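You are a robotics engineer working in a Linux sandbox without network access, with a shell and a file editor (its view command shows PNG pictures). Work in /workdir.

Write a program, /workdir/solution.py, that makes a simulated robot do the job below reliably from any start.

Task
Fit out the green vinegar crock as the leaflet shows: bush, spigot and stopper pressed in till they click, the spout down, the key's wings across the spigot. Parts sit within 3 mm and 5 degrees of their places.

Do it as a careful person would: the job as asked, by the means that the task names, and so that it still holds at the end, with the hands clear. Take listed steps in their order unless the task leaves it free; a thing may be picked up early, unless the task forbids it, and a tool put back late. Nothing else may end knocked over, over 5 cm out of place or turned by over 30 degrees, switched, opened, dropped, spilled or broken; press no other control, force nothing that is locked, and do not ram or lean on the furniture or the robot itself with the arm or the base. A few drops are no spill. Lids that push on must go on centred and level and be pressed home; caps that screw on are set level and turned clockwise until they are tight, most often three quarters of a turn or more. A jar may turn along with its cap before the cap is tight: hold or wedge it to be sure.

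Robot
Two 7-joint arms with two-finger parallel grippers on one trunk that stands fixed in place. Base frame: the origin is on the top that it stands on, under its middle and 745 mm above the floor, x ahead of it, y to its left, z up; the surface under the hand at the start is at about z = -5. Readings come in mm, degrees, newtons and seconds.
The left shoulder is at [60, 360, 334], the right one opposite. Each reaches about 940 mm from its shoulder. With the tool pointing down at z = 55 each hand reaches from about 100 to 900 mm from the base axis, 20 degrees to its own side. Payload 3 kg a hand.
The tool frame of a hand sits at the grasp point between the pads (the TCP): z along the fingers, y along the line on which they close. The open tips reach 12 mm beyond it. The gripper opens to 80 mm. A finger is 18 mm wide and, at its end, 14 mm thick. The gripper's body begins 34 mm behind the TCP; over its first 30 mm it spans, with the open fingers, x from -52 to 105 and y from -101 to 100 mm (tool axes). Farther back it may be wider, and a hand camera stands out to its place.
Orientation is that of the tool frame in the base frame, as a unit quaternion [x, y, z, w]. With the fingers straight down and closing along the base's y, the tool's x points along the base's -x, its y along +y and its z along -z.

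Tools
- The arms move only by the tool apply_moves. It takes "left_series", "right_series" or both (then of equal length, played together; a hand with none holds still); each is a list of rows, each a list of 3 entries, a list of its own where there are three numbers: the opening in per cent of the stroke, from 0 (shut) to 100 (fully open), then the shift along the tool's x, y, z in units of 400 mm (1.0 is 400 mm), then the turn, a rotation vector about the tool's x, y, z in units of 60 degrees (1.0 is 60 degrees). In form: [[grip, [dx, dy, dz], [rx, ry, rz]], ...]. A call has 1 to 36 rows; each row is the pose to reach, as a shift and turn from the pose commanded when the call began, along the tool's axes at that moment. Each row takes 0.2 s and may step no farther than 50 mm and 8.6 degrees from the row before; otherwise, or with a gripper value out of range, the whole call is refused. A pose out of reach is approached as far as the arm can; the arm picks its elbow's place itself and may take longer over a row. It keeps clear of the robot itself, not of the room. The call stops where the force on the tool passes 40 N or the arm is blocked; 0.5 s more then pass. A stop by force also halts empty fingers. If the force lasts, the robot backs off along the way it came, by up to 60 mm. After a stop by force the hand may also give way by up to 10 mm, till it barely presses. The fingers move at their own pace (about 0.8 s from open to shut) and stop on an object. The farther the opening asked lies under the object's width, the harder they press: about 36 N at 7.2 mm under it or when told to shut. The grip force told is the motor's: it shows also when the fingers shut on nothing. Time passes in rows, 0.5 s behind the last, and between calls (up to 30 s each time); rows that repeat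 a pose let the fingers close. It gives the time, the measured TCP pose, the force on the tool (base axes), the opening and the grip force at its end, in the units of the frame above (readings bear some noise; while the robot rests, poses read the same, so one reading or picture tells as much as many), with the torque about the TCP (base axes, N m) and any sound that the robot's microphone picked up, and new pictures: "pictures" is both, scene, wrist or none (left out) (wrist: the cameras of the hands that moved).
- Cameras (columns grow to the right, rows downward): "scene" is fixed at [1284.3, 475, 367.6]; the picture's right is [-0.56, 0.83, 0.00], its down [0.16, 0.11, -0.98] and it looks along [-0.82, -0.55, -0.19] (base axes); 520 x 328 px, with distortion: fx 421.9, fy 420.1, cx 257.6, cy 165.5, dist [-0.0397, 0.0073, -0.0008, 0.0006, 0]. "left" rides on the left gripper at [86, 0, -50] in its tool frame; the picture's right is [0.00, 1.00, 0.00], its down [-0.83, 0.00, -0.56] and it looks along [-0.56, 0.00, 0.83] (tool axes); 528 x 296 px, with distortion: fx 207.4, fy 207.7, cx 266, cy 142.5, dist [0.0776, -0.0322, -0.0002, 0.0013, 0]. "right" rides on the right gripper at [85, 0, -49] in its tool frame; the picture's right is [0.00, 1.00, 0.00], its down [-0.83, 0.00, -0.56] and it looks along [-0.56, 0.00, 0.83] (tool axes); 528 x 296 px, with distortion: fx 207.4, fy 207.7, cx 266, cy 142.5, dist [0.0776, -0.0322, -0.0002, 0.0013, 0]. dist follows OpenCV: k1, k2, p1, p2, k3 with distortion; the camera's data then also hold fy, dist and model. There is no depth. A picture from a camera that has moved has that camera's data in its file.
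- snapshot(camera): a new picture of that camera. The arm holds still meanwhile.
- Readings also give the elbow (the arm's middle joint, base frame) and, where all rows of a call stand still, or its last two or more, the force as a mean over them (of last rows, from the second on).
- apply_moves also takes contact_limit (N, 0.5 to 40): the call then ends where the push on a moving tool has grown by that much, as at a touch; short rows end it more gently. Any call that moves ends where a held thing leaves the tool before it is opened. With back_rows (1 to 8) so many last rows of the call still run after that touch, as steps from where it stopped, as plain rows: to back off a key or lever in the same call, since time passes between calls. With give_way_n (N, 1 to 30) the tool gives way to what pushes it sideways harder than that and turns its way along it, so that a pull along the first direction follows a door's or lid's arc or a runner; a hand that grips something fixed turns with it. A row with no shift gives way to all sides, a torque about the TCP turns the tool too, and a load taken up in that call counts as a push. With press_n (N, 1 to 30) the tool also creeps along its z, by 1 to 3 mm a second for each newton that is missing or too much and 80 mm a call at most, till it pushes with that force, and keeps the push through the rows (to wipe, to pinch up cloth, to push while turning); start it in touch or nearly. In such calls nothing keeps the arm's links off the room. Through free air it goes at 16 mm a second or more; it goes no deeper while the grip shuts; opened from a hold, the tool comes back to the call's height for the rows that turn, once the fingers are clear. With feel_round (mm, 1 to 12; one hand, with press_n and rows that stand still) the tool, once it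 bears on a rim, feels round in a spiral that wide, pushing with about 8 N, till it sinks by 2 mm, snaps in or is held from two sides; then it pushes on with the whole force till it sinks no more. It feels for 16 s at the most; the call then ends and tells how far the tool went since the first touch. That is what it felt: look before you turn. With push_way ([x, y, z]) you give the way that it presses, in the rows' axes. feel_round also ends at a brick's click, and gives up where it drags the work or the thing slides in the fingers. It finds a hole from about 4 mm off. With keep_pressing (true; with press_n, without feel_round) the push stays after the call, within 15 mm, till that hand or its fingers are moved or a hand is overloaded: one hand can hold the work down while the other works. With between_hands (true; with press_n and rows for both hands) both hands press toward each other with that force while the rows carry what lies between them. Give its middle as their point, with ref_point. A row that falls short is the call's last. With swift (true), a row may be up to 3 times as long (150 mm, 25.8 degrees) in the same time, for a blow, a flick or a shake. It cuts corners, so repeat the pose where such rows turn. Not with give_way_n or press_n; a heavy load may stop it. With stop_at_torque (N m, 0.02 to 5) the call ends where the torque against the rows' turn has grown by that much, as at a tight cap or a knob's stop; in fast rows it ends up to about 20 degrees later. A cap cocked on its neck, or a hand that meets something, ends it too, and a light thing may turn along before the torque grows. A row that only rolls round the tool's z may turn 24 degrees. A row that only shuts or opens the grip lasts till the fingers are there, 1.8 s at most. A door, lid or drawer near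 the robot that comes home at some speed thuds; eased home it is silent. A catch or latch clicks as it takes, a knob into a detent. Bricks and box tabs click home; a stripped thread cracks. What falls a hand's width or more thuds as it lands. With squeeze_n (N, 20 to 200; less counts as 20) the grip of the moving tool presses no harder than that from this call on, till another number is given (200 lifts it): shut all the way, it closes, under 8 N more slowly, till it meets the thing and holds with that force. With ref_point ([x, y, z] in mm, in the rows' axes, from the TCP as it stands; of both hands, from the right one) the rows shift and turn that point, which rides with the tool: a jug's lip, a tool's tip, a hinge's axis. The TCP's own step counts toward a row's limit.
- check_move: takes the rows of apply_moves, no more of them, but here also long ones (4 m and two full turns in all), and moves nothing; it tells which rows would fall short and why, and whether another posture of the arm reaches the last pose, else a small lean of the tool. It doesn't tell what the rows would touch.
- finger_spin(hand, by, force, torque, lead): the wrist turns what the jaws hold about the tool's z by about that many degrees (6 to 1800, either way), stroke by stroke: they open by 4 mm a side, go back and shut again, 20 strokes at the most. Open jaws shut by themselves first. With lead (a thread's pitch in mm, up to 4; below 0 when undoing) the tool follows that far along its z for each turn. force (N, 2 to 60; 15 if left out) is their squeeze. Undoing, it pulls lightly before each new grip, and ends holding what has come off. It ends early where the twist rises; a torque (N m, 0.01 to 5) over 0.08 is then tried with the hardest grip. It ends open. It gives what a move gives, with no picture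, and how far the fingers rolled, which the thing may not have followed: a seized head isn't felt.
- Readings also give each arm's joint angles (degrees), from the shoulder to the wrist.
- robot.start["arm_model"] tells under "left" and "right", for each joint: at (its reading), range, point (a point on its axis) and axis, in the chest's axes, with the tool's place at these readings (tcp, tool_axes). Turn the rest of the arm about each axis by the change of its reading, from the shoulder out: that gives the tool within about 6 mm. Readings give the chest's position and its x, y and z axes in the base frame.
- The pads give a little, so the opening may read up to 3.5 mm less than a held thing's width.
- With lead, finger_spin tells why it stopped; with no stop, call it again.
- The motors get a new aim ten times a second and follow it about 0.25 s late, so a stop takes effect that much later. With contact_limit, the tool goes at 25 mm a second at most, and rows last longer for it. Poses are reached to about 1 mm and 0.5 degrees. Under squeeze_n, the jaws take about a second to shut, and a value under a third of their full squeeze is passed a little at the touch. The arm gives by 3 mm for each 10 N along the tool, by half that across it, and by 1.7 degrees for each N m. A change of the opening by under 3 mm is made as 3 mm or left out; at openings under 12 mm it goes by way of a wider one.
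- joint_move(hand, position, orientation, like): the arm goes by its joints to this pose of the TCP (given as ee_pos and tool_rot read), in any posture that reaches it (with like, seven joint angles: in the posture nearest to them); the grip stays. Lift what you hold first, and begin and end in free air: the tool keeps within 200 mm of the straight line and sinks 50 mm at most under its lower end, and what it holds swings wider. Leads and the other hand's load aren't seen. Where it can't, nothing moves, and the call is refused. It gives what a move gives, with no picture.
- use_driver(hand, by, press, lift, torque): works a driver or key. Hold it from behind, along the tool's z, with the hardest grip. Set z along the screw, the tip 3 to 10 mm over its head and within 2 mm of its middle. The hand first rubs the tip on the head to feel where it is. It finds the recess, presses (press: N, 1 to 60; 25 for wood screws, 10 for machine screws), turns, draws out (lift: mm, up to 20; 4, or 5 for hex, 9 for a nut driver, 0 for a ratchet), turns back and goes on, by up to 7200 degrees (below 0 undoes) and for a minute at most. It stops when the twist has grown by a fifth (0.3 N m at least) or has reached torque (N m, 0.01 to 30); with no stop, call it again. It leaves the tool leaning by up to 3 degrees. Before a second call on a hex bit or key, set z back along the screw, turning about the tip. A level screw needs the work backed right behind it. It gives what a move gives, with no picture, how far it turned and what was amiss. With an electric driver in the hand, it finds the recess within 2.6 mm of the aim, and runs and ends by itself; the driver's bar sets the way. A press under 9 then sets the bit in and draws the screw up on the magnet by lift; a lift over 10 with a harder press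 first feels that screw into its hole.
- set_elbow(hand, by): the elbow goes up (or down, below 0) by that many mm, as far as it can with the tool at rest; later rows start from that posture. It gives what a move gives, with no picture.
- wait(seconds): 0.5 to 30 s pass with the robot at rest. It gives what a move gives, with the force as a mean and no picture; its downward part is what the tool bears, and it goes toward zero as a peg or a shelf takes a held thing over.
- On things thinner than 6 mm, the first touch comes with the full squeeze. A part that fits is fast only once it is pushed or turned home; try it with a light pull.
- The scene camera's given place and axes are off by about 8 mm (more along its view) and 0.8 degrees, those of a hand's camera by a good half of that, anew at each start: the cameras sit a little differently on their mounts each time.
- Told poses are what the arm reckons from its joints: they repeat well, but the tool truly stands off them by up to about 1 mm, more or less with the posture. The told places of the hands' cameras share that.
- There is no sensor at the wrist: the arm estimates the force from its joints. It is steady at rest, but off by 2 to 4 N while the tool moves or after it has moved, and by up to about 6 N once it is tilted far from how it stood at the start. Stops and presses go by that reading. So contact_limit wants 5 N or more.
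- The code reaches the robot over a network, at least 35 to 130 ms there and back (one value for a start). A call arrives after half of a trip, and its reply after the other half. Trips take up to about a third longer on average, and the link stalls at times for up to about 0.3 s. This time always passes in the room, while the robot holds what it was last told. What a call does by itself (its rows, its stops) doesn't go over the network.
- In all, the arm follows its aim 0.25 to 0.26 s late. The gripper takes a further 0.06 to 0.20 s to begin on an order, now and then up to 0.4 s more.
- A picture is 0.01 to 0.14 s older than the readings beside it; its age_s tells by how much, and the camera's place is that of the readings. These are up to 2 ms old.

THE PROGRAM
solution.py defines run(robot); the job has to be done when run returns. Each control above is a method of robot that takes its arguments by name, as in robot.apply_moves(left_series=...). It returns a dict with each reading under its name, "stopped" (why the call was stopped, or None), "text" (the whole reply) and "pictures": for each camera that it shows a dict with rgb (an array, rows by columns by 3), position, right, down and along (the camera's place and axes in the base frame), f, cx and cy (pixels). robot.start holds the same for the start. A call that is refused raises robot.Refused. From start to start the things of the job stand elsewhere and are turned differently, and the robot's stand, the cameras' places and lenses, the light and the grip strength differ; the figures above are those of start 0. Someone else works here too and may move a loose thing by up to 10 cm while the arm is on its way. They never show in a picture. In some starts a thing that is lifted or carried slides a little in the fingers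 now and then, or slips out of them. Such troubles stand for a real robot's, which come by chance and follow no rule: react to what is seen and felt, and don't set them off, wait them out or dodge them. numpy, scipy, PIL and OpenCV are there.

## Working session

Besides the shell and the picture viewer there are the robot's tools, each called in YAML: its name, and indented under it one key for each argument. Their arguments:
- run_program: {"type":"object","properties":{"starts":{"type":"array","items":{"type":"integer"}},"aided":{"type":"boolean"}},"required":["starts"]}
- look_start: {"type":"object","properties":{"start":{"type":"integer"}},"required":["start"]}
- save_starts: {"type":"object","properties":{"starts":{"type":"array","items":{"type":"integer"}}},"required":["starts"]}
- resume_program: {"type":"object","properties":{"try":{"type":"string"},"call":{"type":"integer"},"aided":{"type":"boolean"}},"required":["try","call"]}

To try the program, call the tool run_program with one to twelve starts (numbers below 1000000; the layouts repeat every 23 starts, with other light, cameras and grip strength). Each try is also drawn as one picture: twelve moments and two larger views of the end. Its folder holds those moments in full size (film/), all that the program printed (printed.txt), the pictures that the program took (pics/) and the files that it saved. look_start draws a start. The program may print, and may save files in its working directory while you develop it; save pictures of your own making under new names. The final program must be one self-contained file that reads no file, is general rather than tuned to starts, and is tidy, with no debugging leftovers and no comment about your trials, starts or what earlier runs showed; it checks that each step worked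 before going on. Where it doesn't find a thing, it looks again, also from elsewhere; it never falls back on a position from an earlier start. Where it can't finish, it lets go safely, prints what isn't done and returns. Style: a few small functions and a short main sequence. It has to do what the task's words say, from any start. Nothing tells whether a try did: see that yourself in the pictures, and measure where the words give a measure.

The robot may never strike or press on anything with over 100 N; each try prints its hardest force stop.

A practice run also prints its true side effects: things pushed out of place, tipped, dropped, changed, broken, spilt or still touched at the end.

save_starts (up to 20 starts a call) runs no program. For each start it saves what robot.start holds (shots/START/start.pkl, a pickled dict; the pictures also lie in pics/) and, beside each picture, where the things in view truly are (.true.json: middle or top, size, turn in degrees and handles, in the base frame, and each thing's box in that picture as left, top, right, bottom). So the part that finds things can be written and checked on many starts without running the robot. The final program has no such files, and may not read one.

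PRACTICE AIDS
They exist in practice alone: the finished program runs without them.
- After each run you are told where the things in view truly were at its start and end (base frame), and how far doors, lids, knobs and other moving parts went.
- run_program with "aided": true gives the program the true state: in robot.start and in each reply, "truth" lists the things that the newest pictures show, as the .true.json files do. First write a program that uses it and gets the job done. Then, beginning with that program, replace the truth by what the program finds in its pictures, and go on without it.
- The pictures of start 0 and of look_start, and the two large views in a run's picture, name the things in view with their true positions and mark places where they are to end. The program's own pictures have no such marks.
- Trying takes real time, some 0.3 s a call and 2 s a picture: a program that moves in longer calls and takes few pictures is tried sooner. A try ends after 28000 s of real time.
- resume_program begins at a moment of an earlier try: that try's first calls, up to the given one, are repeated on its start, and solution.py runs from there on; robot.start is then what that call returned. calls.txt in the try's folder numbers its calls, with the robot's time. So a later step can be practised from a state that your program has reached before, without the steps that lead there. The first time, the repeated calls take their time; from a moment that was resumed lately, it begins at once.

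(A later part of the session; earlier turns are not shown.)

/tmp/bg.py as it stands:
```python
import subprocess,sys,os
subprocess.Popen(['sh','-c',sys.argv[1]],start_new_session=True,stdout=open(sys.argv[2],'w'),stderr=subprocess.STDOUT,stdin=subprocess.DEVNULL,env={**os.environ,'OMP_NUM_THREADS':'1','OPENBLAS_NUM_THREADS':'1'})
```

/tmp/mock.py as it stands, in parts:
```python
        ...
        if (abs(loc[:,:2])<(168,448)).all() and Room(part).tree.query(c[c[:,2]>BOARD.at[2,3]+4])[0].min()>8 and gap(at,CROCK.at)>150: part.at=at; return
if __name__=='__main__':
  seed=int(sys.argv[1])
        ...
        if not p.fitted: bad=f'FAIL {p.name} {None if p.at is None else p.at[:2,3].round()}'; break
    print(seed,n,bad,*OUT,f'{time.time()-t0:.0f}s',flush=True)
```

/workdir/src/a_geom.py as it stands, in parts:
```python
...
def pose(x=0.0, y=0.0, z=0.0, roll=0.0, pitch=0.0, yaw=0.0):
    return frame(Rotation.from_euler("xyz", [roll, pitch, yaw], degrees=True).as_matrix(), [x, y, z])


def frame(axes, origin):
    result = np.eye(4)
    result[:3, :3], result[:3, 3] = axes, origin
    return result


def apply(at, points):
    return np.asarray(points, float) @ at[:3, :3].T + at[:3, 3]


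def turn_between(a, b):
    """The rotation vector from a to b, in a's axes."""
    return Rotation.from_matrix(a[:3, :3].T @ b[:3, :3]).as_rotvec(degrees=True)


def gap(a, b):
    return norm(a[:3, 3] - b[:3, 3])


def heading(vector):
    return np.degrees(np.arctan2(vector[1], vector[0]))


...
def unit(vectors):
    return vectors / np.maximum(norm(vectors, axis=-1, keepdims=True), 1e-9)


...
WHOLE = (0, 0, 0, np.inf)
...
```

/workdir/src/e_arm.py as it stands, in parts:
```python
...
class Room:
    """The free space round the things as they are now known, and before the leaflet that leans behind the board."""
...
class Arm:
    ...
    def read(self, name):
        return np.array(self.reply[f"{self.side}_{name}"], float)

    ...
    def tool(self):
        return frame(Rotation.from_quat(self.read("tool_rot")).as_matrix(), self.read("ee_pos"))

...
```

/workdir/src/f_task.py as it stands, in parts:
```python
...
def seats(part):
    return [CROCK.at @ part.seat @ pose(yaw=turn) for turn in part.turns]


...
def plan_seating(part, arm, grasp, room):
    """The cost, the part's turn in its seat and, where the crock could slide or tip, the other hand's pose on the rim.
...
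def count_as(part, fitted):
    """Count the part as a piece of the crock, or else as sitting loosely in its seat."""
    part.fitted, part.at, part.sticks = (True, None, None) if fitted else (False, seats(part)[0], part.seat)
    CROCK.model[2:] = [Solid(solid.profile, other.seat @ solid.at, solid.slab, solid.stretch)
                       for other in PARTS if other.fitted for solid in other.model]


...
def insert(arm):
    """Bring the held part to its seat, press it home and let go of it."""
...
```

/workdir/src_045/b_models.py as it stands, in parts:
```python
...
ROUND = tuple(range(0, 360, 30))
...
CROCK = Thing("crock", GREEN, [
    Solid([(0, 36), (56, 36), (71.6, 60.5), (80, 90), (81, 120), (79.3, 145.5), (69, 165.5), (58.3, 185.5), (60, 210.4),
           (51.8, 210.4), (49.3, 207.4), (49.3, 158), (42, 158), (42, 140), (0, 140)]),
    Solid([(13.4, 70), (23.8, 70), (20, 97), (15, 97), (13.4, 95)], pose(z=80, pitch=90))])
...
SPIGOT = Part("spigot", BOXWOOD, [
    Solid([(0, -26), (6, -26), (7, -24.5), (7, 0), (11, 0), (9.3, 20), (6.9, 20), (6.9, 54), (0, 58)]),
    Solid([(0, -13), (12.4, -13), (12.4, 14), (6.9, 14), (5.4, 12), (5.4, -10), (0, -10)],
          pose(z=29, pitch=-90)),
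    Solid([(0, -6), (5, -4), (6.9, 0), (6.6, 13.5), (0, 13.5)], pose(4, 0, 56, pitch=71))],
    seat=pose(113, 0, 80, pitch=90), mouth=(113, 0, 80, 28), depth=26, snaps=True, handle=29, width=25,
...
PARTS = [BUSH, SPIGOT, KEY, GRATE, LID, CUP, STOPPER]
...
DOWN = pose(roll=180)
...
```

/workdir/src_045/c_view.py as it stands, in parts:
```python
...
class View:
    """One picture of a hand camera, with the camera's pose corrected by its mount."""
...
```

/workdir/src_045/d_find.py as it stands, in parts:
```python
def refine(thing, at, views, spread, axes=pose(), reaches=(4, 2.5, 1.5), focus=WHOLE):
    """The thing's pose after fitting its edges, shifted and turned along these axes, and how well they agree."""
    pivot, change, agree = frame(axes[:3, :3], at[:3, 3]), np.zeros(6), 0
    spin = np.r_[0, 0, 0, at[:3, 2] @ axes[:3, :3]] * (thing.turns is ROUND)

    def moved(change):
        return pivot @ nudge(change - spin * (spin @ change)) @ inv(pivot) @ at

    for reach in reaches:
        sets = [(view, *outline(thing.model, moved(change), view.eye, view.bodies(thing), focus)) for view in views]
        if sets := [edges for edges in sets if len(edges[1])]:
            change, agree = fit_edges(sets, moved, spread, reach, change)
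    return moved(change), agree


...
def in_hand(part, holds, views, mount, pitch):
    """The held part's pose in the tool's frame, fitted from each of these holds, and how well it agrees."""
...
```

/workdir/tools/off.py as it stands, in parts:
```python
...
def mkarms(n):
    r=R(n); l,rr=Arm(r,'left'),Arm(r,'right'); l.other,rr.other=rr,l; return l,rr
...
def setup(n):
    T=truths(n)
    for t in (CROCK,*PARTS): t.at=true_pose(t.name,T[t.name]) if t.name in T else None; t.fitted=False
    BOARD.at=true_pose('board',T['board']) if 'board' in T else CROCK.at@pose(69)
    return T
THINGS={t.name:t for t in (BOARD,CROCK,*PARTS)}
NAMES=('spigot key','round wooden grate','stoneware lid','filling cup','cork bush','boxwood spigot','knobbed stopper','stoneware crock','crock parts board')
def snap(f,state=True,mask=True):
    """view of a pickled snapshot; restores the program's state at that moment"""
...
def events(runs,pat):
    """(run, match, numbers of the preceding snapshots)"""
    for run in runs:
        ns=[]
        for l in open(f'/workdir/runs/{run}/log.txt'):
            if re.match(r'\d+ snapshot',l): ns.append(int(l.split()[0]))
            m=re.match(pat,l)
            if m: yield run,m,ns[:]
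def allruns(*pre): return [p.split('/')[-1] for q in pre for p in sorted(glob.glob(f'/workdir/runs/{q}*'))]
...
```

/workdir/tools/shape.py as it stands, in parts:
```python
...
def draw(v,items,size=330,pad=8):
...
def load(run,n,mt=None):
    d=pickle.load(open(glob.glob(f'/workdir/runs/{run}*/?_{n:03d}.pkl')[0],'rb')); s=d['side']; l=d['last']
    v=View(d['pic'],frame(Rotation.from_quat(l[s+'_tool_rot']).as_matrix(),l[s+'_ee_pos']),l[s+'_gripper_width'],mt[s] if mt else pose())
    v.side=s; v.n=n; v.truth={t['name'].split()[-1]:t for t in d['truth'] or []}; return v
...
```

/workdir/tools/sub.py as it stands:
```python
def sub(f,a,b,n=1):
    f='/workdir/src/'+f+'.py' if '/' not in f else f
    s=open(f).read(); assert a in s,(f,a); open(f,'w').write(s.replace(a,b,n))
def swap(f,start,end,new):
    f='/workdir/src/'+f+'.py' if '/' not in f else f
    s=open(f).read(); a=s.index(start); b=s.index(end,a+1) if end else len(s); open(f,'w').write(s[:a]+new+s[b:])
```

View /workdir/v/a.png

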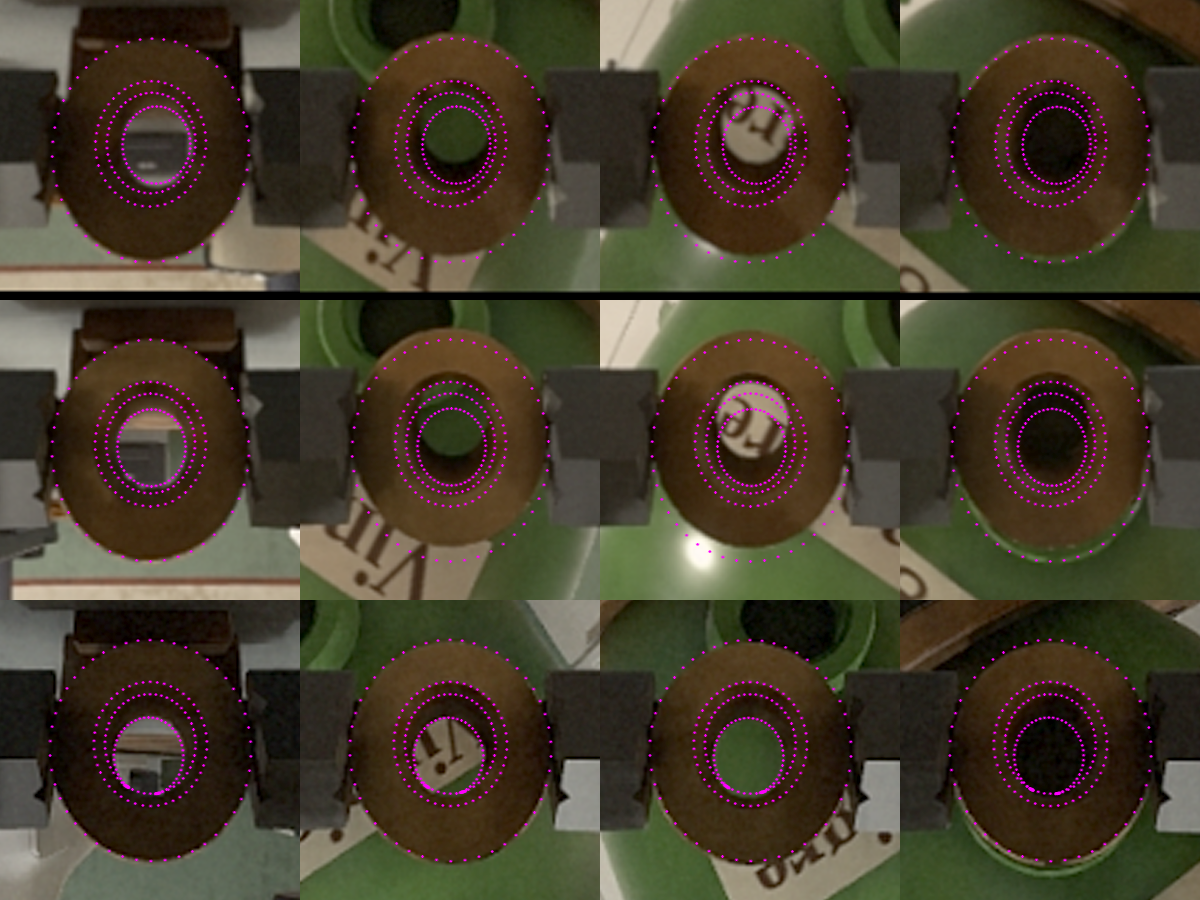

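```bash
cd /workdir && cat > /tmp/b2.py <<'EOF'
exec(open('/workdir/tools/off.py').read())
shape.note=lambda *a:None
name=sys.argv[1]; P=THINGS[name]
def fs(seen,views,mount,pitches,spread,bonus):
    slides=[pose(x,0,z,pitch=p) for x in (0,-5,5) for z in (0,-4,4,8) for p in pitches]
    fits=in_hand(P,[s@seen for s in slides],views,mount,spread)
    return max(fits,key=lambda f:f[1]+bonus*(f is fits[0]))
for run in allruns('043','045','046'):
    L=open(f'runs/{run}/log.txt').read().split('\n'); ns=[]
    for l in L:
        if re.match(r'\d+ snapshot',l): ns.append(int(l.split()[0]))
        if l.startswith('# slid 3.5'): first=ns[-1]
        if l.startswith('# CHECK before '+name) and 'err' in l:
            v0,v1,v2,v3=[snap(f'{run}:{n}') for n in (first,*ns[-3:])]
            t=v3.truth[name]; mid={'bush':[0,0,-1],'spigot':[3.4,0,20.5]}[name]; ax=seats(P)[0]
            true=pose(*t['centre'],pitch=t['tilt'],yaw=heading(ax[:3,2]))@pose(*-np.array(mid,float)); tip=[0,0,-P.depth]
            out=''
            for pitches,spread in (((0,),0),((0,),4),((0,-7,7),4)):
                s0,a0=fs(v0.hold,[v0],v0.mount,(0,),spread,.12); s1,a1=fs(s0,[v1,v2],v0.mount,pitches,spread,.06)
                slid=s1@inv(s0); at=v3.tool@slid@v0.hold; e=(apply(at,tip)-apply(true,tip))@ax[:3,:3]
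                out+=f' | p{turn_between(pose(),slid)[1]:5.1f} m{norm(apply(s1,tip)-apply(s0,tip)):4.1f} e{e[0]:5.1f}{e[2]:5.1f} a{a0:.2f} {a1:.2f}'
            e=(apply(v3.tool@v0.hold,tip)-apply(true,tip))@ax[:3,:3]
            print(run[1:3],run[9:],f"t{t['tilt']} e{e[0]:5.1f}{e[2]:5.1f}",out,flush=True)
EOF
OMP_NUM_THREADS=1 python3 /tmp/b2.py bush; OMP_NUM_THREADS=1 python3 /tmp/b2.py spigot
```

```text
43 26 t91 e -0.3  0.7  | p -0.0 m 0.9 e  0.2  0.9 a0.64 0.71 | p  1.4 m 0.6 e -0.0  0.7 a0.71 0.70 | p  1.4 m 0.6 e -0.0  0.7 a0.71 0.70
43 35 t90 e -0.6 -0.8  | p  0.0 m 0.6 e -0.0 -0.8 a0.61 0.67 | p -0.0 m 0.5 e -0.0 -0.8 a0.65 0.67 | p -0.0 m 0.5 e -0.0 -0.8 a0.65 0.67
43 36 t90 e -0.2  0.9  | p -0.0 m 0.6 e -0.2  1.4 a0.67 0.81 | p  0.3 m 0.9 e -0.1  1.7 a0.67 0.81 | p  0.3 m 0.9 e -0.1  1.7 a0.67 0.81
43 37 t90 e -0.3  0.4  | p -0.0 m 0.5 e -0.4 -0.0 a0.71 0.71 | p -0.2 m 0.4 e -0.4 -0.0 a0.72 0.71 | p -0.2 m 0.4 e -0.4 -0.0 a0.72 0.71
43 38 t91 e  0.6  1.1  | p -0.0 m 0.6 e  0.6  1.7 a0.58 0.69 | p -0.1 m 0.6 e  0.6  1.6 a0.59 0.72 | p -0.1 m 0.6 e  0.6  1.6 a0.59 0.72
43 41 t90 e  0.1  1.0  | p  0.0 m 1.1 e  0.4  0.2 a0.58 0.57 | p  1.0 m 1.1 e  0.3  0.0 a0.67 0.57 | p  1.0 m 1.1 e  0.3  0.0 a0.67 0.57
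43 42 t90 e  1.2  1.7  | p -0.0 m 0.4 e  1.2  1.2 a0.63 0.70 | p  0.5 m 0.4 e  1.3  1.3 a0.63 0.72 | p  0.5 m 0.4 e  1.3  1.3 a0.63 0.72
43 43 t91 e  0.8  1.4  | p  0.0 m 0.5 e  0.5  1.1 a0.67 0.64 | p -0.2 m 0.7 e  0.4  0.9 a0.66 0.66 | p -0.2 m 0.7 e  0.4  0.9 a0.66 0.66
43 44 t91 e  0.7  1.5  | p  0.0 m 0.4 e  0.8  1.3 a0.61 0.64 | p  0.5 m 0.5 e  1.1  1.3 a0.65 0.62 | p  0.5 m 0.5 e  1.1  1.3 a0.65 0.62
45 26 t91 e  0.7 -0.1  | p -0.0 m 0.6 e  0.8  0.5 a0.51 0.63 | p -0.2 m 0.3 e  0.8  0.2 a0.55 0.68 | p -0.2 m 0.3 e  0.8  0.2 a0.55 0.68
45 38 t89 e  0.3  1.0  | p -0.0 m 1.4 e -0.2  2.0 a0.60 0.66 | p  1.2 m 0.5 e  0.4  1.2 a0.59 0.67 | p  1.2 m 0.5 e  0.4  1.2 a0.59 0.67
45 41 t90 e -1.0  0.9  | p  0.0 m 1.1 e -0.2  1.4 a0.55 0.63 | p  1.3 m 0.8 e -0.4  1.2 a0.59 0.63 | p  1.3 m 0.8 e -0.4  1.2 a0.59 0.63
45 42 t91 e  0.7  1.0  | p -0.0 m 0.3 e  0.8  0.7 a0.74 0.75 | p  0.2 m 0.2 e  0.8  0.8 a0.71 0.74 | p  0.2 m 0.2 e  0.8  0.8 a0.71 0.74
45 44 t90 e  0.3  1.6  | p  0.0 m 0.6 e  0.3  1.1 a0.58 0.64 | p  0.0 m 0.7 e  0.3  1.1 a0.60 0.65 | p  0.0 m 0.7 e  0.3  1.1 a0.60 0.65
45 45 t89 e -0.6  0.4  | p  0.0 m 0.7 e -1.1  0.7 a0.68 0.80 | p  0.3 m 0.7 e -0.9  0.9 a0.69 0.80 | p  0.3 m 0.7 e -0.9  0.9 a0.69 0.80
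45 47 t90 e  0.7  0.1  | p  0.0 m 0.9 e  1.1  0.8 a0.67 0.74 | p  0.3 m 1.2 e  1.2  1.2 a0.67 0.73 | p  0.3 m 1.2 e  1.2  1.2 a0.67 0.73
45 48 t84 e -4.7  0.4  | p  0.0 m 1.4 e -3.4  0.4 a0.61 0.65 | p -1.1 m 0.8 e -4.0  0.2 a0.65 0.72 | p  7.9 m 5.9 e  0.5  1.0 a0.65 0.88
45 48 t89 e -0.7  0.7  | p -0.0 m 0.4 e -0.7  0.4 a0.61 0.76 | p -0.1 m 0.5 e -0.8  0.3 a0.62 0.77 | p -0.1 m 0.5 e -0.8  0.3 a0.62 0.77
46 30 t84 e -4.2  1.3  | p  0.0 m 0.9 e -3.4  1.2 a0.52 0.63 | p -2.1 m 0.8 e -4.7  1.5 a0.53 0.59 | p  7.0 m 4.4 e -0.4  2.1 a0.53 0.83
46 30 t90 e -0.6  1.0  | p  0.0 m 0.5 e -0.2  0.7 a0.68 0.71 | p -0.4 m 0.4 e -0.3  0.7 a0.67 0.72 | p -0.4 m 0.4 e -0.3  0.7 a0.67 0.72
46 42 t91 e  1.4  2.0  | p  0.0 m 0.3 e  1.6  2.2 a0.71 0.74 | p  0.1 m 0.4 e  1.6  2.2 a0.68 0.75 | p  0.1 m 0.4 e  1.6  2.2 a0.68 0.75
46 48 t91 e -0.3  0.3  | p -0.0 m 0.6 e -0.5  0.7 a0.62 0.73 | p  0.0 m 0.5 e -0.4  0.5 a0.65 0.78 | p  0.0 m 0.5 e -0.4  0.5 a0.65 0.78
46 49 t91 e  0.8 -0.1  | p -0.0 m 0.1 e  0.8 -0.1 a0.69 0.67 | p -0.3 m 0.3 e  0.6 -0.3 a0.75 0.79 | p -0.3 m 0.3 e  0.6 -0.3 a0.75 0.79
46 50 t90 e  0.3  0.6  | p -0.0 m 0.5 e  0.2  1.0 a0.77 0.84 | p -0.2 m 0.6 e  0.1  0.9 a0.77 0.84 | p -0.2 m 0.6 e  0.1  0.9 a0.77 0.84
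46 51 t90 e  0.5  0.2  | p  0.0 m 0.7 e  0.4  0.8 a0.64 0.70 | p  0.1 m 0.6 e  0.5  0.7 a0.73 0.79 | p  0.1 m 0.6 e  0.5  0.7 a0.73 0.79
46 52 t91 e  0.9  0.8  | p -0.0 m 0.7 e  1.0  1.4 a0.71 0.76 | p  0.3 m 0.7 e  1.1  1.5 a0.73 0.79 | p  0.3 m 0.7 e  1.1  1.5 a0.73 0.79
46 53 t90 e  0.3  0.8  | p  0.0 m 1.1 e  0.2  1.9 a0.63 0.74 | p  0.6 m 0.9 e  0.5  1.6 a0.65 0.76 | p  0.6 m 0.9 e  0.5  1.6 a0.65 0.76
43 26 t94 e  0.1 -0.1  | p  0.0 m 0.5 e -0.4 -0.2 a0.42 0.50 | p  0.5 m 0.6 e  0.1 -0.7 a0.57 0.47 | p  0.5 m 0.6 e  0.1 -0.7 a0.57 0.47
43 26 t57 e-29.6-11.7  | p -0.0 m 7.5 e-23.6 -7.3 a0.55 0.20 | p  0.5 m 4.4 e-30.0 -7.3 a0.60 0.21 | p  0.5 m 4.4 e-30.0 -7.3 a0.60 0.21
43 26 t90 e -0.8 -0.5  | p -0.0 m 0.7 e -0.7  0.2 a0.57 0.58 | p  0.4 m 1.1 e -0.3  0.4 a0.64 0.62 | p  0.4 m 1.1 e -0.3  0.4 a0.64 0.62
43 35 t90 e -1.8 -1.9  | p  0.0 m 2.0 e  0.1 -1.5 a0.64 0.57 | p  0.6 m 2.7 e  0.8 -1.0 a0.65 0.64 | p  0.6 m 2.7 e  0.8 -1.0 a0.65 0.64
43 36 t90 e -0.9 -0.3  | p -0.0 m 0.9 e -0.3  0.4 a0.58 0.58 | p -0.1 m 1.0 e -0.4  0.6 a0.57 0.65 | p -0.1 m 1.0 e -0.4  0.6 a0.57 0.65
43 37 t90 e -0.4 -0.0  | p  0.0 m 0.7 e -0.6  0.6 a0.60 0.61 | p  0.0 m 0.5 e -0.6  0.4 a0.61 0.66 | p  0.0 m 0.5 e -0.6  0.4 a0.61 0.66
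43 41 t80 e -1.1 -1.7  | p -0.0 m 7.8 e -2.6  6.0 a0.53 0.41 | p -0.1 m 7.7 e -2.8  5.9 a0.51 0.43 | p -0.1 m 7.7 e -2.8  5.9 a0.51 0.43
43 41 t49 e-39.6-14.3  | p -0.0 m 6.2 e-36.7 -8.8 a0.48 0.31 | p  0.0 m 5.9 e-37.0 -9.0 a0.44 0.29 | p -4.1 m 7.5 e-42.8 -7.8 a0.44 0.33
43 42 t90 e -0.7 -0.1  | p  0.0 m 0.9 e  0.2 -0.1 a0.54 0.50 | p  0.6 m 1.6 e  0.5  1.0 a0.63 0.51 | p -1.7 m 2.0 e -1.3 -2.0 a0.63 0.60
43 43 t90 e -0.7  1.2  | p -0.0 m 0.7 e -0.3  1.8 a0.58 0.61 | p -0.8 m 0.6 e -1.3  1.2 a0.61 0.62 | p -0.8 m 0.6 e -1.3  1.2 a0.61 0.62
43 44 t89 e -1.8  0.6  | p  0.0 m 1.0 e -1.3  1.4 a0.60 0.56 | p -0.3 m 0.6 e -1.7  1.0 a0.63 0.58 | p -0.3 m 0.6 e -1.7  1.0 a0.63 0.58
45 26 t91 e  1.0 -0.2  | p -0.0 m 0.3 e  0.7 -0.2 a0.72 0.70 | p  0.1 m 0.2 e  0.8 -0.1 a0.74 0.72 | p  0.1 m 0.2 e  0.8 -0.1 a0.74 0.72
45 38 t90 e  0.0 -0.0  | p  0.0 m 0.6 e  0.3 -0.5 a0.58 0.58 | p  0.8 m 1.5 e  1.4 -0.5 a0.60 0.57 | p  0.8 m 1.5 e  1.4 -0.5 a0.60 0.57
45 41 t90 e -0.9 -0.3  | p  0.0 m 1.1 e -0.3  0.7 a0.56 0.57 | p -0.9 m 0.8 e -1.5 -0.8 a0.52 0.57 | p -0.9 m 0.8 e -1.5 -0.8 a0.52 0.57
45 44 t90 e -1.7  0.7  | p  0.0 m 3.8 e -0.1 -2.7 a0.62 0.59 | p  0.4 m 6.8 e  0.1  7.3 a0.64 0.56 | p  0.2 m 1.7 e -0.0  0.5 a0.64 0.65
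45 45 t90 e -0.2 -0.4  | p  0.0 m 0.7 e -0.3 -1.1 a0.64 0.60 | p  0.2 m 0.6 e -0.0 -0.9 a0.65 0.61 | p  0.2 m 0.6 e -0.0 -0.9 a0.65 0.61
45 47 t89 e -1.6 -0.2  | p  0.0 m 0.8 e -1.1  0.1 a0.67 0.59 | p  0.4 m 1.1 e -0.8  0.3 a0.68 0.61 | p  0.4 m 1.1 e -0.8  0.3 a0.68 0.61
45 48 t90 e  0.0 -0.5  | p  0.0 m 0.3 e -0.1 -0.3 a0.71 0.67 | p -0.1 m 0.2 e -0.2 -0.5 a0.71 0.68 | p -0.1 m 0.2 e -0.2 -0.5 a0.71 0.68
45 48 t90 e -0.4 -1.1  | p  0.0 m 0.3 e -0.6 -0.9 a0.69 0.67 | p  0.1 m 0.3 e -0.5 -0.8 a0.70 0.67 | p  0.1 m 0.3 e -0.5 -0.8 a0.70 0.67
45 48 t90 e -0.9 -1.0  | p -0.0 m 0.3 e -1.1 -0.8 a0.65 0.60 | p  1.1 m 1.5 e  0.4 -0.2 a0.55 0.61 | p  1.1 m 1.5 e  0.4 -0.2 a0.55 0.61
46 30 t90 e  0.5 -0.1  | p  0.0 m 0.5 e  0.4  0.3 a0.69 0.69 | p -0.2 m 0.4 e  0.2  0.2 a0.73 0.69 | p -0.2 m 0.4 e  0.2  0.2 a0.73 0.69
46 42 t90 e  0.3  0.1  | p  0.0 m 0.8 e  1.1 -0.1 a0.55 0.47 | p  0.7 m 1.5 e  1.6  0.7 a0.62 0.47 | p  0.7 m 1.5 e  1.6  0.7 a0.62 0.47
46 48 t90 e -0.6 -0.8  | p  0.0 m 0.4 e -0.4 -1.1 a0.71 0.67 | p  0.1 m 0.4 e -0.3 -1.0 a0.70 0.65 | p  0.1 m 0.4 e -0.3 -1.0 a0.70 0.65
46 49 t90 e  0.0 -1.2  | p -0.0 m 0.5 e -0.1 -0.7 a0.59 0.69 | p -0.2 m 0.5 e -0.4 -0.8 a0.60 0.67 | p -0.2 m 0.5 e -0.4 -0.8 a0.60 0.67
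46 50 t90 e -0.7 -0.1  | p -0.0 m 0.5 e -0.6 -0.6 a0.71 0.64 | p  0.3 m 1.1 e -0.2 -1.1 a0.74 0.70 | p  0.3 m 1.1 e -0.2 -1.1 a0.74 0.70
46 51 t90 e -0.8 -0.6  | p  0.0 m 4.1 e  0.3 -4.5 a0.69 0.64 | p  0.6 m 6.0 e  0.7  5.2 a0.67 0.59 | p  0.6 m 6.0 e  0.7  5.2 a0.67 0.59
46 52 t90 e -1.0  0.0  | p  0.0 m 2.4 e -1.4  2.4 a0.71 0.60 | p -1.0 m 2.0 e -2.5  1.4 a0.69 0.59 | p -1.0 m 2.0 e -2.5  1.4 a0.69 0.59
46 53 t90 e  0.7  0.9  | p  0.0 m 0.4 e  0.4  1.2 a0.71 0.73 | p  0.0 m 0.4 e  0.4  1.2 a0.72 0.72 | p  0.0 m 0.4 e  0.4  1.2 a0.72 0.72
```

```bash
cd /workdir && for r in 046_start51 046_start52 045_start44 045_start45; do sed -n '/===== spigot/,/===== key/p' runs/$r/log.txt | grep "# slid\|TROUB\|before"; done; cat > /tmp/b1.py <<'EOF'
exec(open('/workdir/tools/off.py').read())
ims=[]
for run in ('046_start51','046_start52','045_start45'):
    ev=list(events([run],r'# slid (\S+)'))
    first=ev[2][2][-1]; ns=ev[3][2]
    h=snap(f'{run}:{first}').hold
    for n in (first,ns[-2],ns[-1]):
        v=snap(f'{run}:{n}',mask=False); ims.append(draw(v,[(SPIGOT.model,v.tool@h)],330,10))
cv2.imwrite('v/a.png',np.vstack([np.hstack(ims[i:i+3]) for i in range(0,9,3)]))
EOF
python3 /tmp/b1.py; cat /tmp/m2A.txt
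```

```text
# slid 3.5 [ 1.34  0.03 -0.59] [-0.13  0.    0.18] 0.69 0.69
# slid 2 [-3.12 -0.03  2.69] [-0.17  0.   -0.21] 0.4 0.64
# CHECK before spigot err [-2.7  3.6 -0.2] yaw 0.8 tilt 90
# slid 3.5 [ 0.24 -0.08  0.14] [ 0.02  0.   -0.18] 0.71 0.71
# slid 2 [ 1.95  0.53 -1.44] [0.34 0.   0.38] 0.6 0.6
# CHECK before spigot err [ 1.1 -2.3  1.4] yaw 0.6 tilt 90
# slid 3.5 [ 0.15 -0.29 -0.31] [-0.05  0.   -0.32] 0.7 0.7
# slid 2 [ 1.78  0.01 -1.47] [ 0.04 -0.   -0.05] 0.19 0.19
# TROUBLE the spigot sits askew in the fingers
# slid 3.5 [-0.02 -0.28 -0.2 ] [-0.09  0.   -0.33] 0.62 0.62
# slid 2 [-2.42 -0.17  2.89] [-0.17  0.    0.06] 0.34 0.59
# CHECK before spigot err [-1.3  2.5  0.1] yaw -0.9 tilt 90
# slid 3.5 [-0.09  0.07 -0.41] [0.08 0.   0.13] 0.69 0.69
# slid 2 [ 5.07 -0.11  9.11] [-0.02  0.   -0.54] 0.15 0.27
# TROUBLE the spigot sits askew in the fingers
# slid 3.5 [0.49 0.13 0.32] [0.03 0.   0.16] 0.64 0.64
# slid 2 [-0.68 -0.09  0.19] [ 0.01  0.   -0.04] 0.6 0.6
# CHECK before spigot err [-0.4  0.   0. ] yaw 0.1 tilt 90
```

View /workdir/v/a.png

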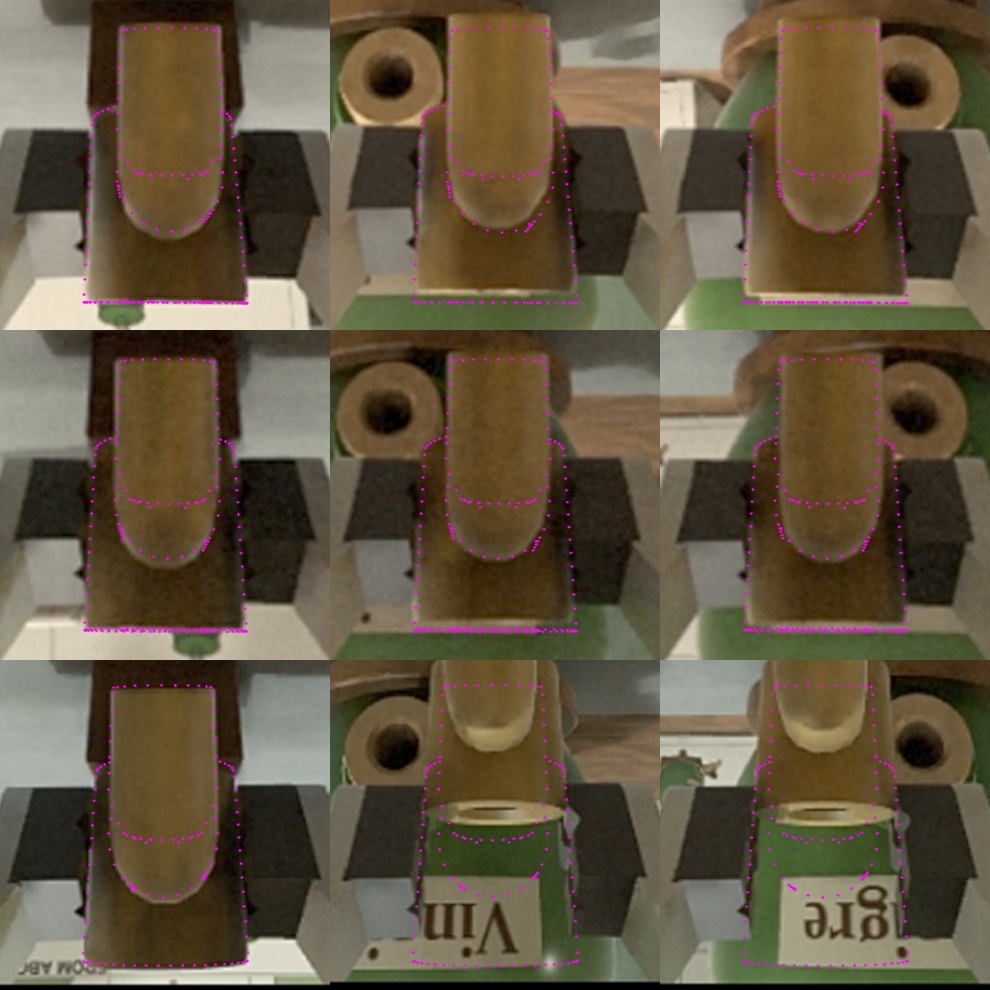

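```bash
cd /workdir && cat > /tmp/b3.py <<'EOF'
exec(open('/workdir/tools/off.py').read())
MID={'bush':[0,0,-1],'spigot':[3.4,0,20.5],'key':[0,0,22],'grate':[0,0,26],'lid':[0,0,20],'cup':[0,0,32],'stopper':[0,0,18.5]}
cases=[]
for run in allruns('043','045','046'):
    L=open(f'runs/{run}/log.txt').read().split('\n'); ns=[]
    for l in L:
        if re.match(r'\d+ snapshot',l): ns.append(int(l.split()[0]))
        if l.startswith('# slid 3.5'): first=ns[-1]
        if l.startswith('# CHECK before ') and 'err' in l: cases.append((run,l.split()[3],(first,*ns[-3:])))
pickle.dump(cases,open('/tmp/cases.pkl','wb'))
for run,name,ns in cases:
    d0,d3=[pickle.load(open(glob.glob(f'runs/{run}/?_{n:03d}.pkl')[0],'rb')) for n in (ns[0],ns[3])]
    s=d3['side']; l=d3['last']; tool=frame(Rotation.from_quat(l[s+'_tool_rot']).as_matrix(),l[s+'_ee_pos'])
    t=[t for t in d3['truth'] if t['name'] in NAMES and t['name'].endswith(name)][0]
    y=unit(tool[:3,1]*[1,1,0]); A=np.c_[np.cross(y,[0,0,-1]),y,[0,0,-1]]
    e=[(t['centre']-apply(tool@d['state']['hold'],MID[name]))@A for d in (d0,d3)]
    tilt=t['tilt']-(90 if name in('bush','spigot') else 0)
    if norm(e[0][[0,2]])>2.3 or abs(tilt)>2 or norm(e[0]-e[1])>.1: print(run[1:3],run[9:],name,'true slide',e[0].round(1),'tilt',tilt,'left',e[1].round(1))
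print(len(cases))
EOF
OMP_NUM_THREADS=1 python3 /tmp/b3.py; cat /tmp/m2A.txt; ps aux | grep mock2 | head -3
```

```text
43 26 spigot true slide [ 0.1 -0.6 -0.2] tilt 4 left [ 4.4 -0.4 -1.8]
43 26 spigot true slide [ 6.  -0.6  4.2] tilt -33 left [ 4.  -0.5  5.1]
43 35 spigot true slide [2.  0.3 1.4] tilt 0 left [ 1.   0.5 -0.7]
43 41 spigot true slide [1.6 0.4 0.9] tilt -10 left [2.  0.6 5.2]
43 41 spigot true slide [ 5.3 -2.4  6.6] tilt -41 left [ 2.7 -2.2  5.6]
43 42 key true slide [-2.4 -0.3 -1. ] tilt 1 left [-2.4 -0.3 -1. ]
43 42 grate true slide [ 3.   0.3 -0.9] tilt 1 left [ 0.4  0.1 -3. ]
43 44 key true slide [-2.  -0.4  0. ] tilt 3 left [-0.9 -0.3 -0.6]
43 44 lid true slide [-1.5  0.5  6.8] tilt 1 left [-1.6  0.2 -0.7]
43 44 cup true slide [ 4.7  0.5 -0.7] tilt 4 left [ 1.6  0.7 -1.3]
43 44 stopper true slide [-0.   0.2  3.7] tilt 1 left [-3.6  0.2  1. ]
45 41 lid true slide [ 0.3 -0.3  5.3] tilt 1 left [ 0.6 -0.3  0.4]
45 44 spigot true slide [-0.7  0.7  1.7] tilt 0 left [2.7 0.8 0.1]
45 45 lid true slide [-1.  -0.5 10.6] tilt 2 left [-5.4 -0.6  2.4]
45 48 bush true slide [-0.5 -2.1  2.9] tilt -6 left [-0.5 -2.1  2.9]
45 48 lid true slide [ 0.1 -0.1 12.4] tilt 1 left [-4.9 -0.2  2.9]
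45 48 stopper true slide [-3.2 -0.   6.5] tilt 7 left [ 0.1 -0.1 -1.2]
46 30 bush true slide [-1.4 -1.2  2.4] tilt -6 left [-1.4 -1.2  2.4]
46 30 stopper true slide [-1.6  0.  -0.2] tilt 0 left [-1.  -0.1 -0.1]
46 42 bush true slide [-2.  -0.1 -1.1] tilt 1 left [-2.  -0.1 -1.1]
46 42 grate true slide [ 2.9  0.1 -1.1] tilt 5 left [ 0.7  0.5 -0.6]
46 48 grate true slide [ 2.  -0.4 -2.9] tilt 0 left [ 2.  -0.4 -2.9]
46 48 stopper true slide [-0.2  0.   2.6] tilt 6 left [-0.1  0.2 -0.5]
46 49 key true slide [ 0.1 -0.5 -1.4] tilt 2 left [-1.7 -0.4 -0.4]
46 50 lid true slide [-1.   0.3  2.7] tilt 0 left [-2.2  0.2 -0.2]
46 50 stopper true slide [-1.5  0.2  5.8] tilt 1 left [-1.5  0.2  5.8]
46 51 spigot true slide [0.5 0.2 0.9] tilt 0 left [ 4.5  0.2 -0.2]
46 51 grate true slide [-0.1 -0.3 -2. ] tilt 2 left [-1.5 -0.4  0.2]
46 52 spigot true slide [-0.  -0.4  0.9] tilt 0 left [-2.4 -0.8  1.4]
46 52 key true slide [-0.8  0.1 -0.5] tilt 2 left [-2.8 -0.   0.7]
46 53 grate true slide [ 1.   0.1 -2.1] tilt 0 left [ 1.   0.1 -2.1]
168
agent    10111  0.0  0.1   5260  4224 ?        Ss   10:20   0:00 sh -c for p in key spigot cup stopper bush; do python3 /tmp/mock2.py $p 1 0 1 3 4 7 10 13 16 19 22; done
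agent    10187  0.0  0.0   4320  2704 ?        S    10:23   0:00 grep mock2
```

```bash
cd /workdir && python3 - <<'EOF'
import sys; sys.path.insert(0,'tools')
from sub import *
sub('d_find','''def refine(thing, at, views, spread, axes=pose(), reaches=(4, 2.5, 1.5), focus=WHOLE):
    """The thing's pose after fitting its edges, shifted and turned along these axes, and how well they agree."""
    pivot, change, agree = frame(axes[:3, :3], at[:3, 3]), np.zeros(6), 0
    spin = np.r_[0, 0, 0, at[:3, 2] @ axes[:3, :3]] * (thing.turns is ROUND)
''','''def refine(thing, at, views, spread, pivot=None, reaches=(4, 2.5, 1.5), focus=WHOLE):
    """The thing's pose after fitting its edges, shifted and turned in the pivot's frame, and how well they agree."""
    pivot, change, agree = pose(*at[:3, 3]) if pivot is None else pivot, np.zeros(6), 0
    spin = np.r_[0, 0, 0, at[:3, 2] @ pivot[:3, :3]] * (thing.turns is ROUND)
''')
EOF
cat > /tmp/b4.py <<'EOF'
exec(open('/workdir/tools/off.py').read())
MID={'bush':[0,0,-1],'spigot':[3.4,0,20.5],'key':[0,0,22],'grate':[0,0,26],'lid':[0,0,20],'cup':[0,0,32],'stopper':[0,0,18.5]}
R=[]
def ih(P,holds,views,mount,spread):
    last=views[-1]; views=[View({**last.lens,'rgb':v.lens['rgb']},last.tool,last.opening,mount) for v in views]
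    pivot=pose(*last.tool[:3,3],yaw=heading(last.tool[:3,1])+90)@DOWN
    return [(inv(last.tool)@at,a) for at,a in (refine(P,pivot@s@inv(pivot)@last.tool@h,views,spread,pivot) for s,h in holds)]
for run,name,ns in pickle.load(open('/tmp/cases.pkl','rb')):
    P=THINGS[name]; v0=snap(f'{run}:{ns[0]}')
    f0=ih(P,[(pose(z=z,pitch=p),v0.hold) for z in (0,-3,3) for p in (0,-7,7)],[v0],v0.mount,[2,.3,2,.3,3,1])
    s0=max(f0,key=lambda f:f[1]+.12*(f is f0[0]))
    v1,v2,v3=[snap(f'{run}:{n}') for n in ns[1:]]
    f1=ih(P,[(pose(z=z,pitch=p),s0[0]) for z in (0,3,6,9,12) for p in (0,-7,7)],[v1,v2],v0.mount,[.1,.3,2,.3,3,1])
    R.append(dict(run=run,name=name,f0=f0,s0=s0,f1=f1,h0=v0.hold,h3=v3.hold,tool=v3.tool,t=v3.truth[name]))
    pickle.dump(R,open('/tmp/b4.pkl','wb'))
EOF
OMP_NUM_THREADS=1 timeout 570 python3 /tmp/b4.py
cat > /tmp/b5.py <<'EOF'
exec(open('/workdir/tools/off.py').read())
MID={'bush':[0,0,-1],'spigot':[3.4,0,20.5],'key':[0,0,22],'grate':[0,0,26],'lid':[0,0,20],'cup':[0,0,32],'stopper':[0,0,18.5]}
R=pickle.load(open('/tmp/b4.pkl','rb')); print(len(R))
for r in R:
    name,tool,t=r['name'],r['tool'],r['t']; s1=max(r['f1'],key=lambda f:f[1]+.1*(f is r['f1'][0])); slid=s1[0]@inv(r['s0'][0]); first=r['s0'][0]@inv(r['h0'])
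    y=unit(tool[:3,1]*[1,1,0]); A=np.c_[np.cross(y,[0,0,-1]),y,[0,0,-1]]
    e=[((t['centre']-apply(tool@h,MID[name]))@A)[[0,2]] for h in (r['h0'],r['h3'],slid@r['h0'])]
    tilt=t['tilt']-(90 if name in('bush','spigot') else 0); p=turn_between(pose(),slid)[1]; big=gap(pose(),first)>3.5 or norm(turn_between(pose(),first))>5.2
    if norm(e[0])>2.6 or abs(tilt)>2 or norm(e[0]-e[1])>.1 or gap(pose(),slid)>1.5 or abs(p)>2.5 or big: print(r['run'][1:3],r['run'][9:],name[:4],e[0].round(1),'t',tilt,'old',e[1].round(1),'new',e[2].round(1),f"d{gap(pose(),slid):.1f} p{p:.1f} a{r['s0'][1]:.2f} {r['f1'][0][1]:.2f} {s1[1]:.2f}", f"FIRST {first[:3,3].round(1)} {turn_between(pose(),first)[1]:.1f} {r['f0'][0][1]:.2f}"*int(big))
EOF
python3 /tmp/b5.py; cat /tmp/m2A.txt
```

```text
168
43 26 spig [ 0.1 -0.2] t 4 old [ 4.4 -1.8] new [0.  0.1] d0.5 p0.6 a0.44 0.48 0.48 
43 26 spig [6.  4.2] t -33 old [4.  5.1] new [6.  4.5] d0.3 p0.1 a0.59 0.16 0.16 
43 35 spig [2.  1.4] t 0 old [ 1.  -0.7] new [ 1.9 -0.6] d2.0 p0.2 a0.66 0.28 0.58 
43 41 bush [ 1. -0.] t 0 old [ 1. -0.] new [ 0.  -0.8] d1.5 p1.2 a0.68 0.42 0.62 
43 41 spig [1.6 0.9] t -10 old [2.  5.2] new [ 1.6 -0. ] d0.8 p0.9 a0.54 0.34 0.34 
43 41 spig [5.3 6.6] t -41 old [2.7 5.6] new [5.3 4. ] d2.5 p0.3 a0.43 0.16 0.31 
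43 42 grat [ 3.  -0.9] t 1 old [ 0.4 -3. ] new [ 0.4 -2.3] d0.9 p8.1 a0.62 0.27 0.54 
43 44 key [-2.  0.] t 3 old [-0.9 -0.6] new [-0.8  0.2] d0.1 p-4.5 a0.82 0.59 0.70 
43 44 lid [-1.5  6.8] t 1 old [-1.6 -0.7] new [-1.5 -0.5] d7.3 p0.4 a0.43 0.12 0.46 
43 44 cup [ 4.7 -0.7] t 4 old [ 1.6 -1.3] new [4.1 0.8] d1.4 p1.4 a0.67 0.11 0.11 
43 44 stop [-0.   3.7] t 1 old [-3.6  1. ] new [-1.3  4.7] d0.8 p4.1 a0.54 0.23 0.23 
45 41 lid [0.3 5.3] t 1 old [0.6 0.4] new [0.4 0.1] d5.2 p-0.4 a0.53 0.31 0.47 
45 44 spig [-0.7  1.7] t 0 old [2.7 0.1] new [-0.7  0.1] d1.6 p0.3 a0.65 0.23 0.64 
45 44 cup [1.  0.5] t 1 old [1.  0.5] new [ 2.4 -0.8] d1.2 p-3.5 a0.71 0.43 0.43 
45 45 lid [-1.  10.6] t 2 old [-5.4  2.4] new [-0.8  0. ] d10.6 p0.2 a0.59 0.14 0.50 
45 48 bush [-0.5  2.9] t -6 old [-0.5  2.9] new [-0.4  1.9] d1.4 p-0.8 a0.65 0.74 0.74 
45 48 lid [ 0.1 12.4] t 1 old [-4.9  2.9] new [ 0.  -0.4] d12.8 p0.4 a0.54 0.12 0.46 
45 48 stop [-3.2  6.5] t 7 old [ 0.1 -1.2] new [-0.5  0.2] d6.1 p-8.4 a0.77 0.43 0.64 
46 30 bush [-1.4  2.4] t -6 old [-1.4  2.4] new [-1.8  0.4] d0.3 p7.0 a0.54 0.59 0.80 
46 30 stop [-1.6 -0.2] t 0 old [-1.  -0.1] new [-0.6 -0.5] d0.3 p-4.0 a0.85 0.72 0.72 
46 42 grat [ 2.9 -1.1] t 5 old [ 0.7 -0.6] new [ 0.4 -2.8] d1.6 p8.0 a0.67 0.24 0.59 
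46 48 grat [ 2.  -2.9] t 0 old [ 2.  -2.9] new [ 2.1 -2.5] d0.4 p-0.2 a0.71 0.69 0.69 
46 48 stop [-0.2  2.6] t 6 old [-0.1 -0.5] new [0.  0.9] d1.6 p-0.6 a0.78 0.85 0.85 
46 49 key [ 0.1 -1.4] t 2 old [-1.7 -0.4] new [-0.  -1.1] d0.4 p0.5 a0.71 0.63 0.63 
46 50 lid [-1.   2.7] t 0 old [-2.2 -0.2] new [-1.  -0.8] d3.5 p0.1 a0.58 0.27 0.55 
46 50 stop [-1.5  5.8] t 1 old [-1.5  5.8] new [-1.4  5.6] d0.2 p-0.1 a0.70 0.61 0.61 
46 51 spig [0.5 0.9] t 0 old [ 4.5 -0.2] new [ 0.5 -1.2] d1.6 p3.1 a0.66 0.37 0.47 
46 51 grat [-0.1 -2. ] t 2 old [-1.5  0.2] new [-0.1 -2. ] d0.2 p-0.1 a0.68 0.65 0.65 
46 52 spig [-0.   0.9] t 0 old [-2.4  1.4] new [0.1 1.7] d0.6 p-1.6 a0.70 0.53 0.53 
46 52 key [-0.8 -0.5] t 2 old [-2.8  0.7] new [-1.2 -0. ] d0.5 p1.3 a0.73 0.77 0.77 
1 0 FAIL @[ 37. 348.] t98 h-9 keyP:l98/0 t68 keyP:l98/0 t68 keyP:l90/0 t60 [no plan_grasp] keyP:l90/0 t60 keyP:l110/0 t80 keyP:l90/0 t40 [no plan_grasp] keyS:l96/0 t66 keyP:l90/0 t60 keyP:l90/0 t60 [no plan_grasp] 208s
1 1  @[-17. 395.] t98 h11 keyP:l98/0 t98 key:r55/345 9s
1 3  @[ 12. 343.] t90 h-51 keyP:l90/0 t60 keyP:l90/0 t60 keyP:l90/0 t60 [no plan_grasp] keyP:r110/0 t80 keyP:r118/0 t98 key:r55/318 106s
1 4  @[-66. 217.] t98 h135 keyP:l98/0 t98 key:r70/416 5s
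```

```bash
cd /workdir && pkill -f mock2; sed -i 's/\[.1,.3,2,.3,3,1\]/[.35,.3,2,.3,4,1]/; s/for z in (0,3,6,9,12) for p in (0,-7,7)/for z in (0,2,4,7,10,13) for p in (0,-7,7)/' /tmp/b4.py; python3 /tmp/bg.py 'python3 /tmp/b4.py; python3 /tmp/b5.py' /tmp/b5.txt
cat > /tmp/k1.py <<'EOF'
exec(open('/tmp/mock.py').read().split("if __name__")[0])
part=THINGS[sys.argv[1]]
for n in map(int,sys.argv[2:]):
    CROCK.model=list(_BASE); setup(n); arms=mkarms(n)
    for p in PARTS[:PARTS.index(part)]: count_as(p,True)
    room=Room(part); out=[]; t0=time.time()
    for arm in arms:
        for lean in (-75,-70,-65,-60,-55,-50,-40,40,50,55,60,65,70,75):
            c,turn,rim=plan_seating(part,arm,pose(z=part.handle+3,pitch=lean)@DOWN@pose(z=-2.5),room)
            if c<np.inf: out.append(f"{arm.side[0]}{lean}{'' if rim is not None else '~'}")
    print(n,*out,f'{time.time()-t0:.0f}s',flush=True)
EOF
OMP_NUM_THREADS=1 python3 /tmp/k1.py key $(seq 0 22)
```

```text
0 r-60 r-55 r-50 r-40 r40 r50 r55 r60 r65 r70 r75 3s
1 r-40 r40 r50 r55 1s
2 r-55 r-50 r-40 r40 r50 r55 r60 r65 r70 2s
3 r-40 r40 r50 r55 1s
4 l-40~ l40~ l50~ l55~ r-75 r-70 r-65 r-60 r-55 r-50 r-40 r40 r50 r55 r60 r65 r70 r75 4s
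5 l-40~ l40~ l50~ r-75 r-70 r-65 r-60 r-55 r-50 r-40 r40 r50 r55 r60 r65 r70 r75 3s
6 l-50~ l-40~ l40~ l50~ l55~ l60~ r-75 r-70 r-65 r-60 r-55 r-50 r-40 r40 r50 r55 r60 r65 r70 r75 4s
7 l-40~ l40~ l50~ l55~ r-75 r-70 r-65 r-60 r-55 r-50 r-40 r40 r50 r55 r60 r65 r70 r75 4s
8 l-50~ l-40~ l40~ l50~ l55~ l60~ r-75 r-70 r-65 r-60 r-55 r-50 r-40 r40 r50 r55 r60 r65 r70 r75 4s
9 r-65 r-60 r-55 r-50 r-40 r40 r50 r55 r60 r65 r70 r75 2s
10 r-55~ r-50~ r-40~ r40~ r50~ r55~ r60~ r65~ r70~ 3s
11 l-40~ l40~ l50~ r-75 r-70 r-65 r-60 r-55 r-50 r-40 r40 r50 r55 r60 r65 r70 r75 3s
12 l40~ r-60 r-55 r-50 r-40 r40 r50 r55 r60 r65 r70 r75 2s
13 l-40~ l40~ r-40 r40 r50 r55 1s
14 r-55~ r-50~ r-40~ r40~ r50~ r55~ r60~ r65~ r70~ r75~ 3s
15 r-55 r-50 r-40 r40 r50 r55 r60 r65 r70 r75 2s
16 l-60~ l-55~ l-50~ l-40~ l40~ l50~ l55~ l60~ l65~ l70~ l75~ r-75 r-70 r-65 r-60 r-55 r-50 r-40 r40 r50 r55 r60 r65 r70 r75 6s
17 r-60~ r-55~ r-50~ r-40~ r40~ r50~ r55~ r60~ r65~ r70~ r75~ 3s
18 r-70 r-65 r-60 r-55 r-50 r-40 r40 r50 r55 r60 r65 r70 r75 3s
19 l-40~ l40~ r-75 r-70 r-65 r-60 r-55 r-50 r-40 r40 r50 r55 r60 r65 r70 r75 3s
20 l-40~ l40~ l50~ l55~ r-75 r-70 r-65 r-60 r-55 r-50 r-40 r40 r50 r55 r60 r65 r70 r75 4s
21 l-40~ l40~ l50~ l55~ r-75 r-70 r-65 r-60 r-55 r-50 r-40 r40 r50 r55 r60 r65 r70 r75 4s
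22 r-65 r-60 r-55 r-50 r-40 r40 r50 r55 r60 r65 r70 r75 2s
```

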